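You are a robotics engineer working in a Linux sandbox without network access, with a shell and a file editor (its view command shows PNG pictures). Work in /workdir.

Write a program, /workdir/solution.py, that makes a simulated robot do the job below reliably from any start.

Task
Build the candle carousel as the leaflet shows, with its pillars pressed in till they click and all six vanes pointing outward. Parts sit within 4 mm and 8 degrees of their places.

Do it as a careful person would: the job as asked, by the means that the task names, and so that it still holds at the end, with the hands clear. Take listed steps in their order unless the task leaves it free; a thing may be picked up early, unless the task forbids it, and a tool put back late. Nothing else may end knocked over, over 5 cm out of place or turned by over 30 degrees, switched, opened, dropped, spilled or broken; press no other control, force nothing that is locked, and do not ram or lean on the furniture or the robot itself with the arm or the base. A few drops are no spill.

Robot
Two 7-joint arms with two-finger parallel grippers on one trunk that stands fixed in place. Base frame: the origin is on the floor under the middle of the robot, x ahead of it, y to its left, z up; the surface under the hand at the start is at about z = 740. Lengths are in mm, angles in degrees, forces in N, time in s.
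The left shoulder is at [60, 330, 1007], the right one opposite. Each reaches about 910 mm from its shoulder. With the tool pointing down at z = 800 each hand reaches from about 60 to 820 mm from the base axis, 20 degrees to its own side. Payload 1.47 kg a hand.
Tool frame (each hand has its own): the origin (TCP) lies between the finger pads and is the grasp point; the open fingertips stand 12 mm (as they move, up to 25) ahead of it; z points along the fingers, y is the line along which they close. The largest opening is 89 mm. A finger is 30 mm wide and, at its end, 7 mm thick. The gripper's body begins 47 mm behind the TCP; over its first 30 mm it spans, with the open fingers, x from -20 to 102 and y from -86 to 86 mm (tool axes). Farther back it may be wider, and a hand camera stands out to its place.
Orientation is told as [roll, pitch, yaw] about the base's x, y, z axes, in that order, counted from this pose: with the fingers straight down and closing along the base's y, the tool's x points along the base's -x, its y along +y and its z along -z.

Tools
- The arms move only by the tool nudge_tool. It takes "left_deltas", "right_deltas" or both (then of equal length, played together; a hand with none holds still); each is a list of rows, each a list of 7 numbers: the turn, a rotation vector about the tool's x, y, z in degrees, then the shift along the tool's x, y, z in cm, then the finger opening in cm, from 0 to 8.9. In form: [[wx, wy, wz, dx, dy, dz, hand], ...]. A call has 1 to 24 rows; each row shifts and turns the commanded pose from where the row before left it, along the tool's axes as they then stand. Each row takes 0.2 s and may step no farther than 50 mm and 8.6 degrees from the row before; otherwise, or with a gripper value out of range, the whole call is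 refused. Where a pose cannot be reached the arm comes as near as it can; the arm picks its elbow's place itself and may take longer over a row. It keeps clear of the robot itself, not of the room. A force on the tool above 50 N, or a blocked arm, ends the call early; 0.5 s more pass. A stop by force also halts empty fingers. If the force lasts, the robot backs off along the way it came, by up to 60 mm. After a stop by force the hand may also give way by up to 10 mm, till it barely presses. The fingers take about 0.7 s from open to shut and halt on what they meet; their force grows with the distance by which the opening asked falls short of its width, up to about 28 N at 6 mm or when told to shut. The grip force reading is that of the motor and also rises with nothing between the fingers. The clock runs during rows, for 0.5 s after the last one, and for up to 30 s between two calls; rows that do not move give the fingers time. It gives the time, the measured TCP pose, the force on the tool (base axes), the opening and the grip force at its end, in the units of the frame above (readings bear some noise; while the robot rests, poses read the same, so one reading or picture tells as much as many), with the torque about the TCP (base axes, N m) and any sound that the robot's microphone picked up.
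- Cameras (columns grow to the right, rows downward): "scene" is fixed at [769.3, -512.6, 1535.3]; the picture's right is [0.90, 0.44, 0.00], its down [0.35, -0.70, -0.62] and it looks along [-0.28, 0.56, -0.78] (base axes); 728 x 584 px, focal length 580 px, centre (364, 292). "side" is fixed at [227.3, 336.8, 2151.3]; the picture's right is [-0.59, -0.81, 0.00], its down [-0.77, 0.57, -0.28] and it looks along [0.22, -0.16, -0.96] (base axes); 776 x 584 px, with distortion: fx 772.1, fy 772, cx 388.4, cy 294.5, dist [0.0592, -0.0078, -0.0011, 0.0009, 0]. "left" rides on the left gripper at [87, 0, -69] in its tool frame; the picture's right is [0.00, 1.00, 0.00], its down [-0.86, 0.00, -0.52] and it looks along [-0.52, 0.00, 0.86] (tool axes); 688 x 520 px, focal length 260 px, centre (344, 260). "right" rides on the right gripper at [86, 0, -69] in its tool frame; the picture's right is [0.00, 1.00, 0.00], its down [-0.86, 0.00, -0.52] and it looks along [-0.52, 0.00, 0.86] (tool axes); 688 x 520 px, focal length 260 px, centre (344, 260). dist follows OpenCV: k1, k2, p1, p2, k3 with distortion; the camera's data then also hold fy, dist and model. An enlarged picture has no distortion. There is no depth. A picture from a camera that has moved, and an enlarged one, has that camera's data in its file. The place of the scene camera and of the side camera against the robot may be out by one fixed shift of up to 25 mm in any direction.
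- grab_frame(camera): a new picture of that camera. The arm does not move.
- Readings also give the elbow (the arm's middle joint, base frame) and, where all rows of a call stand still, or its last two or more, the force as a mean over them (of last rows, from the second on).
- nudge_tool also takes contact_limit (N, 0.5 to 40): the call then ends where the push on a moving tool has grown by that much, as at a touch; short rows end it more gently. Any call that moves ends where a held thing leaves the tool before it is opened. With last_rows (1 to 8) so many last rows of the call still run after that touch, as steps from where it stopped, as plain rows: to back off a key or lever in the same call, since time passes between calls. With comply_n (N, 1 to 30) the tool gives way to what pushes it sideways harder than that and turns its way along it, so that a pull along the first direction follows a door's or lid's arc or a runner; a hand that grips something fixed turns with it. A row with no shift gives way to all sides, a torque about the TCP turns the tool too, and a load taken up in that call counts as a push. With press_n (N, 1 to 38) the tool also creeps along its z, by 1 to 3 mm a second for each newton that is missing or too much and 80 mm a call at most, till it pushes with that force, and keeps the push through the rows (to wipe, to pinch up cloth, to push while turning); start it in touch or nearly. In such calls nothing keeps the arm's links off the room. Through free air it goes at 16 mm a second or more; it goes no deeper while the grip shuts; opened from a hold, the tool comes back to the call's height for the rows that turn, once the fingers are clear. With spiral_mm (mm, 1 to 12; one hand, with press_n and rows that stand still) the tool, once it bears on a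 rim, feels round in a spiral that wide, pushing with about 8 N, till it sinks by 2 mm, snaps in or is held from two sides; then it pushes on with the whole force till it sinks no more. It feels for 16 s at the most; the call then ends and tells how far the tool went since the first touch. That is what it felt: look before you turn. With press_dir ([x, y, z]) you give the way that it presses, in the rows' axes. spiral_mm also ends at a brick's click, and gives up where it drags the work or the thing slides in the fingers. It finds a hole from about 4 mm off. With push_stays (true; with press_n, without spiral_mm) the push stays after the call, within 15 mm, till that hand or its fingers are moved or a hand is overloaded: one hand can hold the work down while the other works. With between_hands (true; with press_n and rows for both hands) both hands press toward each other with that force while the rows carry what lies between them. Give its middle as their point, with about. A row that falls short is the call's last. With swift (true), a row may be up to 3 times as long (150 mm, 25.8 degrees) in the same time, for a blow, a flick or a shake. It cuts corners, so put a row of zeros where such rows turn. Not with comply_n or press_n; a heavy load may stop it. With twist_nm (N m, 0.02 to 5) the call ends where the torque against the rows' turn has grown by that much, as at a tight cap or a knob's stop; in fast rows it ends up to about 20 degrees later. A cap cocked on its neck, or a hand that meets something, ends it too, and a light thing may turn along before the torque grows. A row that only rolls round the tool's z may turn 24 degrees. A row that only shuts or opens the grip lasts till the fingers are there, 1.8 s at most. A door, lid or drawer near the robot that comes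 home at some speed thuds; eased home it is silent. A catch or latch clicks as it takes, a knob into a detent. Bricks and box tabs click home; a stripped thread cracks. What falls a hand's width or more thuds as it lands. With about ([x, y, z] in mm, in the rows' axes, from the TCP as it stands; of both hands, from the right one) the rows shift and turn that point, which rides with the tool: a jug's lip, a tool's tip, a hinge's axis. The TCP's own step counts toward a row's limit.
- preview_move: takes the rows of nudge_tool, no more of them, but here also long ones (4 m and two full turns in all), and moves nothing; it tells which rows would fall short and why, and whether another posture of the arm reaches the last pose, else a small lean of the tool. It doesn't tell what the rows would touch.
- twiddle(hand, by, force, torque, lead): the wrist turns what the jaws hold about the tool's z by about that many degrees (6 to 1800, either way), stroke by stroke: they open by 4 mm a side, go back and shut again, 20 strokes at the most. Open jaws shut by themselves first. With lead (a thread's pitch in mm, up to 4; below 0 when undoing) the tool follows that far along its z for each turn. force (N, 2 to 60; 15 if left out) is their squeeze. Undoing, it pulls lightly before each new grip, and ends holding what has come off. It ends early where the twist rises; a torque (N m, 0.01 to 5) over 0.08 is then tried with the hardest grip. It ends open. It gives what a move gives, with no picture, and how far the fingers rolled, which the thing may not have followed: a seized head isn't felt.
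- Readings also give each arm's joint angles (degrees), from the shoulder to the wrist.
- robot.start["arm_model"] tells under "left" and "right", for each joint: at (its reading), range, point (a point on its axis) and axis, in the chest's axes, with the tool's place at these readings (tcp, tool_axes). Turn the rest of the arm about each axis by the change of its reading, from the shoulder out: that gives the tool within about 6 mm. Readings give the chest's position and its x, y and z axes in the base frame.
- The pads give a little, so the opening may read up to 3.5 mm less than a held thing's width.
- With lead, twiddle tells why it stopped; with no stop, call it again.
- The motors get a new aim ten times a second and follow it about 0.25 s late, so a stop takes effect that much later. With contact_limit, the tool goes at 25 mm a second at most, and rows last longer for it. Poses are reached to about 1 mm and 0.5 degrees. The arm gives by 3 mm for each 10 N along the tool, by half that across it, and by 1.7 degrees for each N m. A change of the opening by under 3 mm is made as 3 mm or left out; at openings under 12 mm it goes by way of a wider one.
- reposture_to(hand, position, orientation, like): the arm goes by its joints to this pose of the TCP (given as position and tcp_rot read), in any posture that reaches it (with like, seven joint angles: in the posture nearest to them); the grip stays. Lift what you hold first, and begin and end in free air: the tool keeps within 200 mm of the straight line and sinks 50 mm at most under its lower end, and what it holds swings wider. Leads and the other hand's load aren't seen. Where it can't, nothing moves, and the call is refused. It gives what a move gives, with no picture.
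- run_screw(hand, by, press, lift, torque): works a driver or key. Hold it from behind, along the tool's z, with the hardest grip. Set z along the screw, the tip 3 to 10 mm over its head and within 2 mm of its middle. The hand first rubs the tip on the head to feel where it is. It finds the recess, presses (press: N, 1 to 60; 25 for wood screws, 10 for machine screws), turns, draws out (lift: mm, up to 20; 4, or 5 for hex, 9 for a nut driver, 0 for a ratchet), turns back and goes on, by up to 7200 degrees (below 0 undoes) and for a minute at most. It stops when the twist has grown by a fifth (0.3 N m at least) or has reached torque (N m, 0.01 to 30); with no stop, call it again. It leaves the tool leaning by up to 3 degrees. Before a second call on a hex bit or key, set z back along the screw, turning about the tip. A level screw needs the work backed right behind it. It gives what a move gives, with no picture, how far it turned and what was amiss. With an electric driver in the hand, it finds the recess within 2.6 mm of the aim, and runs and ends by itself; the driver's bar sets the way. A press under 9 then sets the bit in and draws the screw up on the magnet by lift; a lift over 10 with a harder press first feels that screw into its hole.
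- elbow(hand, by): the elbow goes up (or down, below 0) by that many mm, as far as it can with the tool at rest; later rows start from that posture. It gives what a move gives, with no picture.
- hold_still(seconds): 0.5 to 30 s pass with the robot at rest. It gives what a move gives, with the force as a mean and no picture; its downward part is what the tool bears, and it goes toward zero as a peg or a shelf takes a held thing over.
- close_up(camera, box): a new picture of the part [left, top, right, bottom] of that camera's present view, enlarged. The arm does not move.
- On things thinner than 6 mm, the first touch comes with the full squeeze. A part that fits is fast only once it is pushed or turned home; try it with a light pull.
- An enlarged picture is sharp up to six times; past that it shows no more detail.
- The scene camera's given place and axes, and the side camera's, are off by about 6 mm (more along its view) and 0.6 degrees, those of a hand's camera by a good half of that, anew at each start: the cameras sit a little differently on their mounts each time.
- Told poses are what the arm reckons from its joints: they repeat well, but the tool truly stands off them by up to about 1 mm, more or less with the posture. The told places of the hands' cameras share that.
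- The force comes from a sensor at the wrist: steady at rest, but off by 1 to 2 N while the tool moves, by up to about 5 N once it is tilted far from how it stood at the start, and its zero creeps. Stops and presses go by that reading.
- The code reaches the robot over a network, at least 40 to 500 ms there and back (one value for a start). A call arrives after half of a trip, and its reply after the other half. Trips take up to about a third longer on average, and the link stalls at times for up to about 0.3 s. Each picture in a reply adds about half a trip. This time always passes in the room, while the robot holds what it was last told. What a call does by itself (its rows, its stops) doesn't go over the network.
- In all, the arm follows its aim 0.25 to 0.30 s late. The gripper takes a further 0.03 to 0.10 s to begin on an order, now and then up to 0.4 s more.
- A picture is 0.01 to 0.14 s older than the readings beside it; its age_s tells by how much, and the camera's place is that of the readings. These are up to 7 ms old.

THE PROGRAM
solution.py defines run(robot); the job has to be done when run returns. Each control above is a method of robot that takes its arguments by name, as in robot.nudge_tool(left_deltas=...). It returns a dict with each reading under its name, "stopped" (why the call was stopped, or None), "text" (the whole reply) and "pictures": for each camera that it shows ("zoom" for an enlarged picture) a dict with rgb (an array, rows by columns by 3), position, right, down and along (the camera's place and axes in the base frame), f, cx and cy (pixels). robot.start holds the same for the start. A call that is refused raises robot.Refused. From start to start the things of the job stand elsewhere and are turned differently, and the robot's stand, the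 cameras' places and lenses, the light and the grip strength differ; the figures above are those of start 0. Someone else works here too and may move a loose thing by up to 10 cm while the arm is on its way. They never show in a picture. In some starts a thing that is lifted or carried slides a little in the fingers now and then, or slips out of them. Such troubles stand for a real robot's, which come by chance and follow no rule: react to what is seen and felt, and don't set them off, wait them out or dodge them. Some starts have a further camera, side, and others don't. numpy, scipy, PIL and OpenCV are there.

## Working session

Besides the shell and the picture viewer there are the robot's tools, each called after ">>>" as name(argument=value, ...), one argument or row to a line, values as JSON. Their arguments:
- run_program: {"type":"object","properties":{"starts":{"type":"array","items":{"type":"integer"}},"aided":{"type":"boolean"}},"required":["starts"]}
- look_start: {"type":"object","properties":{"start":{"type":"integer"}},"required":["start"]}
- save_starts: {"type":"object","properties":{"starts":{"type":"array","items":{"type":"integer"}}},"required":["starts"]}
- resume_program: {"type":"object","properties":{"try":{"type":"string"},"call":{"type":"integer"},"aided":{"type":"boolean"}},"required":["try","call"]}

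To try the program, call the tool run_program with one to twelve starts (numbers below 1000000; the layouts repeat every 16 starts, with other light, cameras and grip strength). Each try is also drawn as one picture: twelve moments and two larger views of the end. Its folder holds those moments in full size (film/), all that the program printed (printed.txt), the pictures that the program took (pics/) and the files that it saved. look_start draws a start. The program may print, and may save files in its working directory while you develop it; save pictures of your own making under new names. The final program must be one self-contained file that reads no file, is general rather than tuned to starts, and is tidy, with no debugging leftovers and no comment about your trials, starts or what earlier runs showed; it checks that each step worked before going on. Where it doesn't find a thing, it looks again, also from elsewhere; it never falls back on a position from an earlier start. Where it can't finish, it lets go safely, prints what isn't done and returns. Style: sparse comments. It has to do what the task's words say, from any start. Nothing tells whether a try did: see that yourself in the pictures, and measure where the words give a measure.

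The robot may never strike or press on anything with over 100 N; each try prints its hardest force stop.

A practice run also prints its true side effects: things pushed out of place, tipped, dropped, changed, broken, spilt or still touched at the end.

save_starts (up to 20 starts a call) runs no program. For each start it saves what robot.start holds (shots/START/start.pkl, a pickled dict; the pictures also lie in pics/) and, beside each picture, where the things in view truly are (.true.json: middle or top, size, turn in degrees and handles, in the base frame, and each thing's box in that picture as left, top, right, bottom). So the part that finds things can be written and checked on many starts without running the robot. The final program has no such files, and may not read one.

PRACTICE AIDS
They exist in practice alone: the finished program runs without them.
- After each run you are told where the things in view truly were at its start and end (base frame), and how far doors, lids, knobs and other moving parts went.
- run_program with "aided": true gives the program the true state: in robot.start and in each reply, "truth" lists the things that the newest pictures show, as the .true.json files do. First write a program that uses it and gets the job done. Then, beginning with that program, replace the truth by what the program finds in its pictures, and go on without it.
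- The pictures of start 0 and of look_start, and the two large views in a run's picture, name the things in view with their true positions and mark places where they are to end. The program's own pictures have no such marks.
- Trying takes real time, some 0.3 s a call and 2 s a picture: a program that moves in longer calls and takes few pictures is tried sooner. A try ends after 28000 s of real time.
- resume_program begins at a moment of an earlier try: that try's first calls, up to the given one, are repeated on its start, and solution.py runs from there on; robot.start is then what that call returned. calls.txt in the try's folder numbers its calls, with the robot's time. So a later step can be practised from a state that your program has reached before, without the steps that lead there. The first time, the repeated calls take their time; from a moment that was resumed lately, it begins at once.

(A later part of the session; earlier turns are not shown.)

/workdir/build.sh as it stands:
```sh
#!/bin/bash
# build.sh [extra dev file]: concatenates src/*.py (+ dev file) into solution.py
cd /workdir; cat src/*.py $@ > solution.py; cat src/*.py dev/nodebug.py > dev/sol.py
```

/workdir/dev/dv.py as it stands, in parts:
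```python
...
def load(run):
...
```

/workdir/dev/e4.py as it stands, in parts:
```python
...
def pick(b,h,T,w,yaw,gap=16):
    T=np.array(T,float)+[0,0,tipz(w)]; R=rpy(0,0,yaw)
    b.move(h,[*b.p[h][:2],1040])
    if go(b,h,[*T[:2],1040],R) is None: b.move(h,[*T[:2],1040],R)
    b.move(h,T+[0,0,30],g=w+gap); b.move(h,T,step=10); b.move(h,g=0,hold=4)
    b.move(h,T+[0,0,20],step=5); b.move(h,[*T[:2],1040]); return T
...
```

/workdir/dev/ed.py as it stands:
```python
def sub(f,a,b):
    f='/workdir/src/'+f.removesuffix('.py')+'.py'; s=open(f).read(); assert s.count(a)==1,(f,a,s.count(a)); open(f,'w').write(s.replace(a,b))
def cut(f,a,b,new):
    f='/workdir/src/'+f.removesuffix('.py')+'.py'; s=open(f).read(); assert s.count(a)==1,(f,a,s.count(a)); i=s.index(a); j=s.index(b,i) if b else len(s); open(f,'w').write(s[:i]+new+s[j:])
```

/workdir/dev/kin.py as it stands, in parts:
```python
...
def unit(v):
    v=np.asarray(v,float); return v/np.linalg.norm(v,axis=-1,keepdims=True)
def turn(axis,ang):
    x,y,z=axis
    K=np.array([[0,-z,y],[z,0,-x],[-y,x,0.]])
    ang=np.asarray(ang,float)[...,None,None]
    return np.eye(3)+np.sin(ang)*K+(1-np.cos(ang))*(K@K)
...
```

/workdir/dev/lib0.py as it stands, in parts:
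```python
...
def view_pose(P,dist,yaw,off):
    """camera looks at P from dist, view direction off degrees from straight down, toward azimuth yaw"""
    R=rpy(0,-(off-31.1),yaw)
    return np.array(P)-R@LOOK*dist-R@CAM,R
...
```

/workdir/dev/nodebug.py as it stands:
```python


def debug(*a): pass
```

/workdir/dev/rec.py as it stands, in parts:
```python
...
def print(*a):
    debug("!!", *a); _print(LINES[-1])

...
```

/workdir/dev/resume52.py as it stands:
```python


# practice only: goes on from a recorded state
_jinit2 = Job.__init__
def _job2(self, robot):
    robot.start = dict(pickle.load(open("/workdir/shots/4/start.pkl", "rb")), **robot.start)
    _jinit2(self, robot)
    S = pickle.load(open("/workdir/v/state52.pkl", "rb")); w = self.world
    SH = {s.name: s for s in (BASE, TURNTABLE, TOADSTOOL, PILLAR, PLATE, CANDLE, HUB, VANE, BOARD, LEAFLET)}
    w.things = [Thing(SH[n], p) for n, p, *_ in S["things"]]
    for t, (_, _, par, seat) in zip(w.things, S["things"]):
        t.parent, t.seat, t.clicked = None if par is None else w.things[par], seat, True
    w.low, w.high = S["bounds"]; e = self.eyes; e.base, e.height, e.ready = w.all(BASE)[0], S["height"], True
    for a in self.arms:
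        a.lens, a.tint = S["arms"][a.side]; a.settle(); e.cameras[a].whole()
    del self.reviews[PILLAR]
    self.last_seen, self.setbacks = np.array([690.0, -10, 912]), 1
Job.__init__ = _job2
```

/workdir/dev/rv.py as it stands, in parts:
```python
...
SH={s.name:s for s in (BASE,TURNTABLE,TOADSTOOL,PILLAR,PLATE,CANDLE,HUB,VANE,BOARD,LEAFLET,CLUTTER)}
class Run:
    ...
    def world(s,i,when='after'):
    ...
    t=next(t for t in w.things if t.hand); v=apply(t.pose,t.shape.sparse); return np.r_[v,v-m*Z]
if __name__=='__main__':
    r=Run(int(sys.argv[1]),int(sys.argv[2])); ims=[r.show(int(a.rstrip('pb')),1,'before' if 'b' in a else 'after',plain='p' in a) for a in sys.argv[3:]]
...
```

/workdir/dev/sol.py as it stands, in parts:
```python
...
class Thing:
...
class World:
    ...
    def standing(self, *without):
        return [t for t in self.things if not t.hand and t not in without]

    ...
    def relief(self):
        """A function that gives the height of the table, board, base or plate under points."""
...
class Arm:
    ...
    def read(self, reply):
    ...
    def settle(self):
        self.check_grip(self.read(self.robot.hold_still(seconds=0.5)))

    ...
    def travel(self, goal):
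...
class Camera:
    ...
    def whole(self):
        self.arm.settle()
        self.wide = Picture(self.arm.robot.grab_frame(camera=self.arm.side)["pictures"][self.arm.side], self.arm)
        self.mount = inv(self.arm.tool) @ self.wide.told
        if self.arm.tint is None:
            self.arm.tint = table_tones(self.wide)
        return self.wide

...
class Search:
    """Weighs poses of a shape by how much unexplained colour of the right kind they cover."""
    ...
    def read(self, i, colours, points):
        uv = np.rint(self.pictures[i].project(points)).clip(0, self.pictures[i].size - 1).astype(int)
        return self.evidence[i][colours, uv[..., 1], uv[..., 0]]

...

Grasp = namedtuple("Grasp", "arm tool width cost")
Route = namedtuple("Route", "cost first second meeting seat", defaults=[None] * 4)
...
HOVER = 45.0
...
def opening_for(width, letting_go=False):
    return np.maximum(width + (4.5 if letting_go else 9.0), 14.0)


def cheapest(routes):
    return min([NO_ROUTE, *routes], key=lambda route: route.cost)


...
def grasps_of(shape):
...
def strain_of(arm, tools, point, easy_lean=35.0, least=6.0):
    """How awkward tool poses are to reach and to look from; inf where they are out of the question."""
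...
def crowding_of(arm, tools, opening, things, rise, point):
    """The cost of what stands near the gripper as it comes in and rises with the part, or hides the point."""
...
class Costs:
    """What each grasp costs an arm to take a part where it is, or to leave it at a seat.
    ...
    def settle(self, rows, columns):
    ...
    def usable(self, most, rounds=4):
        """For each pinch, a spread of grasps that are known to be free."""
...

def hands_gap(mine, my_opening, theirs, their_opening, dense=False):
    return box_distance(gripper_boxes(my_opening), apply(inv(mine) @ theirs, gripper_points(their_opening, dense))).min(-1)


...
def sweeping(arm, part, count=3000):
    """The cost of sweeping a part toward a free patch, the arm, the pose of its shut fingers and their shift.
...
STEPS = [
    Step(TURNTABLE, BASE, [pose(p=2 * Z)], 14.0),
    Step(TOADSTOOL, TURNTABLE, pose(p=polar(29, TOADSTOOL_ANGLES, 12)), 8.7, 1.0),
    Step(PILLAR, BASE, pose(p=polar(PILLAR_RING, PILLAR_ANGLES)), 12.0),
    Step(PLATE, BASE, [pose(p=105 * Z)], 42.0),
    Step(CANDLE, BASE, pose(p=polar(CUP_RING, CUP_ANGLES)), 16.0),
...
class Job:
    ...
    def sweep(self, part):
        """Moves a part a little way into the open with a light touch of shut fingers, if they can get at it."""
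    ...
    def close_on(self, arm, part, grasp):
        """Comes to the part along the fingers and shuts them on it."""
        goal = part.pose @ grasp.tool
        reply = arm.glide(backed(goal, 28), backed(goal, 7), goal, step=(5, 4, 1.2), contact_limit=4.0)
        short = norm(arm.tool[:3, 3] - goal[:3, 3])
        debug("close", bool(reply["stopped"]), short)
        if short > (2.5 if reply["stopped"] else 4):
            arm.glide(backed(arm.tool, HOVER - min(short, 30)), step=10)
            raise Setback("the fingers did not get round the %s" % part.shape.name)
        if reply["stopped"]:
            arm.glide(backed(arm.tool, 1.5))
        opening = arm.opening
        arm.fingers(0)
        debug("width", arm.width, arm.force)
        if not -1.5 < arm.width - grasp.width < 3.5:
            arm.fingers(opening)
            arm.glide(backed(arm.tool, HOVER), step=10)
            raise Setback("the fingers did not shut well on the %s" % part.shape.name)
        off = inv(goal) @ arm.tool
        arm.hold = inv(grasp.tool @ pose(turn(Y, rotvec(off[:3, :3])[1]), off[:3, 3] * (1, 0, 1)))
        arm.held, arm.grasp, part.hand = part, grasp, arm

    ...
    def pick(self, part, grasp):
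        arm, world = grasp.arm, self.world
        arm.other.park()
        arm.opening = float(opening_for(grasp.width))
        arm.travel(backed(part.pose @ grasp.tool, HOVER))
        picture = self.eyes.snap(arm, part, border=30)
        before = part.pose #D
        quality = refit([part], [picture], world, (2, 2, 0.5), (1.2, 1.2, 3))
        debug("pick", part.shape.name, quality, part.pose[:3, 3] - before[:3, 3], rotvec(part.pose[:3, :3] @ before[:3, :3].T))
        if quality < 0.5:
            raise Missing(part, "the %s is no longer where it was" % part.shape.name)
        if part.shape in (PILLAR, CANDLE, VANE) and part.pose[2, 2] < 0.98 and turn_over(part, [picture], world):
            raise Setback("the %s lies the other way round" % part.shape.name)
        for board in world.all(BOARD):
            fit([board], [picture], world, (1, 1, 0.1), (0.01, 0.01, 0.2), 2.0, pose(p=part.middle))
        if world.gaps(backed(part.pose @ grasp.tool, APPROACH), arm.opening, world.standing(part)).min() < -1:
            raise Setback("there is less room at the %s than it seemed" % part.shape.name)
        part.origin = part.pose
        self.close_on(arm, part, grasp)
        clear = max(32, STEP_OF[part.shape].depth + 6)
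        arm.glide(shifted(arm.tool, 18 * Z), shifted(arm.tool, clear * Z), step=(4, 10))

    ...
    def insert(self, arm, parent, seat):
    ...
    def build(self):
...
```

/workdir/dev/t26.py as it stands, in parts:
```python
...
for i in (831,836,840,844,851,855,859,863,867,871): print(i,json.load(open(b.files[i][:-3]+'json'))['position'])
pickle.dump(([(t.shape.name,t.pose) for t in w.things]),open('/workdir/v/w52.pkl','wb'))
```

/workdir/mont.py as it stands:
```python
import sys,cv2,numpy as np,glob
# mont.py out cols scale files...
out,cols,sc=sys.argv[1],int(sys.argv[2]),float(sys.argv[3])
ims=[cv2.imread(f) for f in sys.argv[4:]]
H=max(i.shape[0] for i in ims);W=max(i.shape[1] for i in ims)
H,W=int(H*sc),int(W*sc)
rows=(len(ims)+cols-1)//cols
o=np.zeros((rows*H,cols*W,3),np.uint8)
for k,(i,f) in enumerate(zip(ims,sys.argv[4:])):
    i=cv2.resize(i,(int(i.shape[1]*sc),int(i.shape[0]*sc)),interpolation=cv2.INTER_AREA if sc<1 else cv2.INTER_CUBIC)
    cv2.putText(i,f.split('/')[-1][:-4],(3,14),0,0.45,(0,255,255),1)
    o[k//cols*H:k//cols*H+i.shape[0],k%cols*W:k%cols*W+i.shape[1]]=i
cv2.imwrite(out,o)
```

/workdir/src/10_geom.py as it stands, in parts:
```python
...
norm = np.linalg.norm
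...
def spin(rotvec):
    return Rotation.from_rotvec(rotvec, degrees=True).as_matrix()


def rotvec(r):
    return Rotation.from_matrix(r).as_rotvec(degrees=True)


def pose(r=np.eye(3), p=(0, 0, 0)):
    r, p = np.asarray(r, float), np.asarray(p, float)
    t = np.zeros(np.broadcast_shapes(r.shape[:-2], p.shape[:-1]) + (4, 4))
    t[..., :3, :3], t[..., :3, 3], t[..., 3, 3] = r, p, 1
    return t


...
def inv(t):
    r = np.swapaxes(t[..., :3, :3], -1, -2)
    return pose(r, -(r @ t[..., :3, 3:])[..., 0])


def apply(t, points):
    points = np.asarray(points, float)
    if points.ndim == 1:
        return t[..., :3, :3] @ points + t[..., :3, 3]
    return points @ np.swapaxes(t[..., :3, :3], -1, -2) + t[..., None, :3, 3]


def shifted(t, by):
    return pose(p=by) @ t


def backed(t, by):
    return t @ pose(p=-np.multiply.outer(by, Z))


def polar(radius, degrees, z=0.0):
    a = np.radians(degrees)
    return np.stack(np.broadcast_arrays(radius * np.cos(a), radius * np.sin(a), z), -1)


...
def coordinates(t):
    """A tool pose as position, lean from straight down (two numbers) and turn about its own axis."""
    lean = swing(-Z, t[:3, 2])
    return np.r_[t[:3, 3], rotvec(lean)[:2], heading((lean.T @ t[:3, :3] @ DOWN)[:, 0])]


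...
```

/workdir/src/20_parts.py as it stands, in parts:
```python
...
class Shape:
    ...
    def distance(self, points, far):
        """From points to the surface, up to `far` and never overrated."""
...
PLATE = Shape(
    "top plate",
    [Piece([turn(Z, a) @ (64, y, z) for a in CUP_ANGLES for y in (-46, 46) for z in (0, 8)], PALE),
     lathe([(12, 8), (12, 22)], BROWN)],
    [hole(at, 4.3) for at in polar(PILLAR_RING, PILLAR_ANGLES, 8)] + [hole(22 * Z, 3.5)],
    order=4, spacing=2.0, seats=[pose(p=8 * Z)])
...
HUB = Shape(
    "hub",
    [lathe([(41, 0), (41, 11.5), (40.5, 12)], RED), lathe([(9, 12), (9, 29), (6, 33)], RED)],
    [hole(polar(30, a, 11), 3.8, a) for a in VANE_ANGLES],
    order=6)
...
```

>>> resume_program(
  try="024_start52",
  call=774,
)

```text
start 52: the program ran to its end; ended at 1907 s after 175 calls; force stops 0; side effects: none; picture: runs/027_start52/film.png
truly, at the start (base frame, mm): carousel base middle [639.0, -51.0, 758.0], turned -94.0 degrees; green turntable middle [717.0, 153.0, 823.0], turned -98.0 degrees; red toadstool middle [553.0, 418.0, 750.0], turned 2.0 degrees; red toadstool middle [541.0, 302.0, 772.0], turned -98.0 degrees; red toadstool middle [533.0, 245.0, 772.0], turned -98.0 degrees; carousel top plate middle [717.0, 299.0, 777.0], turned -98.0 degrees; red fan hub middle [609.0, 146.0, 774.0], turned 3.0 degrees; fan vane middle [519.0, -207.0, 755.0], turned -29.0 degrees; fan vane middle [605.0, -460.0, 755.0], turned 48.0 degrees; fan vane middle [598.0, -256.0, 763.0], turned -96.0 degrees; fan vane middle [587.0, -370.0, 763.0], turned -96.0 degrees; fan vane middle [668.0, -262.0, 763.0], turned -96.0 degrees; fan vane middle [657.0, -377.0, 763.0], turned -96.0 degrees;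 thin red candle middle [608.0, 352.0, 779.0], turned -98.0 degrees; thin red candle middle [600.0, 294.0, 779.0], turned -98.0 degrees; thin red candle middle [522.0, 194.0, 779.0], turned -98.0 degrees
truly, at the end (base frame, mm): carousel base middle [639.0, -51.0, 758.0], turned -94.0 degrees; green turntable middle [639.0, -52.0, 827.0], turned -95.0 degrees; red toadstool middle [627.0, -26.0, 787.0], turned -103.0 degrees; red toadstool middle [667.0, -54.0, 787.0], turned -13.0 degrees; red toadstool middle [623.0, -74.0, 787.0], turned -4.0 degrees; carousel top plate middle [638.0, -52.0, 876.0], turned 176.0 degrees; red fan hub middle [639.0, -52.0, 913.0], turned -17.0 degrees; fan vane middle [578.0, -33.0, 912.0], turned 163.0 degrees; fan vane middle [686.0, -8.0, 912.0], turned 43.0 degrees; fan vane middle [701.0, -70.0, 912.0], turned -17.0 degrees; fan vane middle [592.0, -96.0, 912.0], turned -137.0 degrees; fan vane middle [653.0, -114.0, 912.0], turned -77.0 degrees; fan vane middle [624.0, 11.0, 912.0], turned 103.0 degrees; thin red candle middle [551.0, -45.0, 797.0], turned 86.0 degrees; thin red candle middle [645.0, 36.0, 797.0], turned 73.0 degrees; thin red candle middle [727.0, -57.0, 797.0], turned -127.0 degrees
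1575.6 c15 p3 !! Setback: no way to grasp a vane as it seemed to lie
1622.3 c32 p5 !! Setback: no way to grasp a vane as it seemed to lie
1663.4 c53 p8 !! Setback: the vane has to be grasped in another way
1673.8 c59 p9 !! Setback: the vane is no longer where it was
1906.7 c175 p28 !! The carousel is built.
cpu 71 pics 29 mem 411
```

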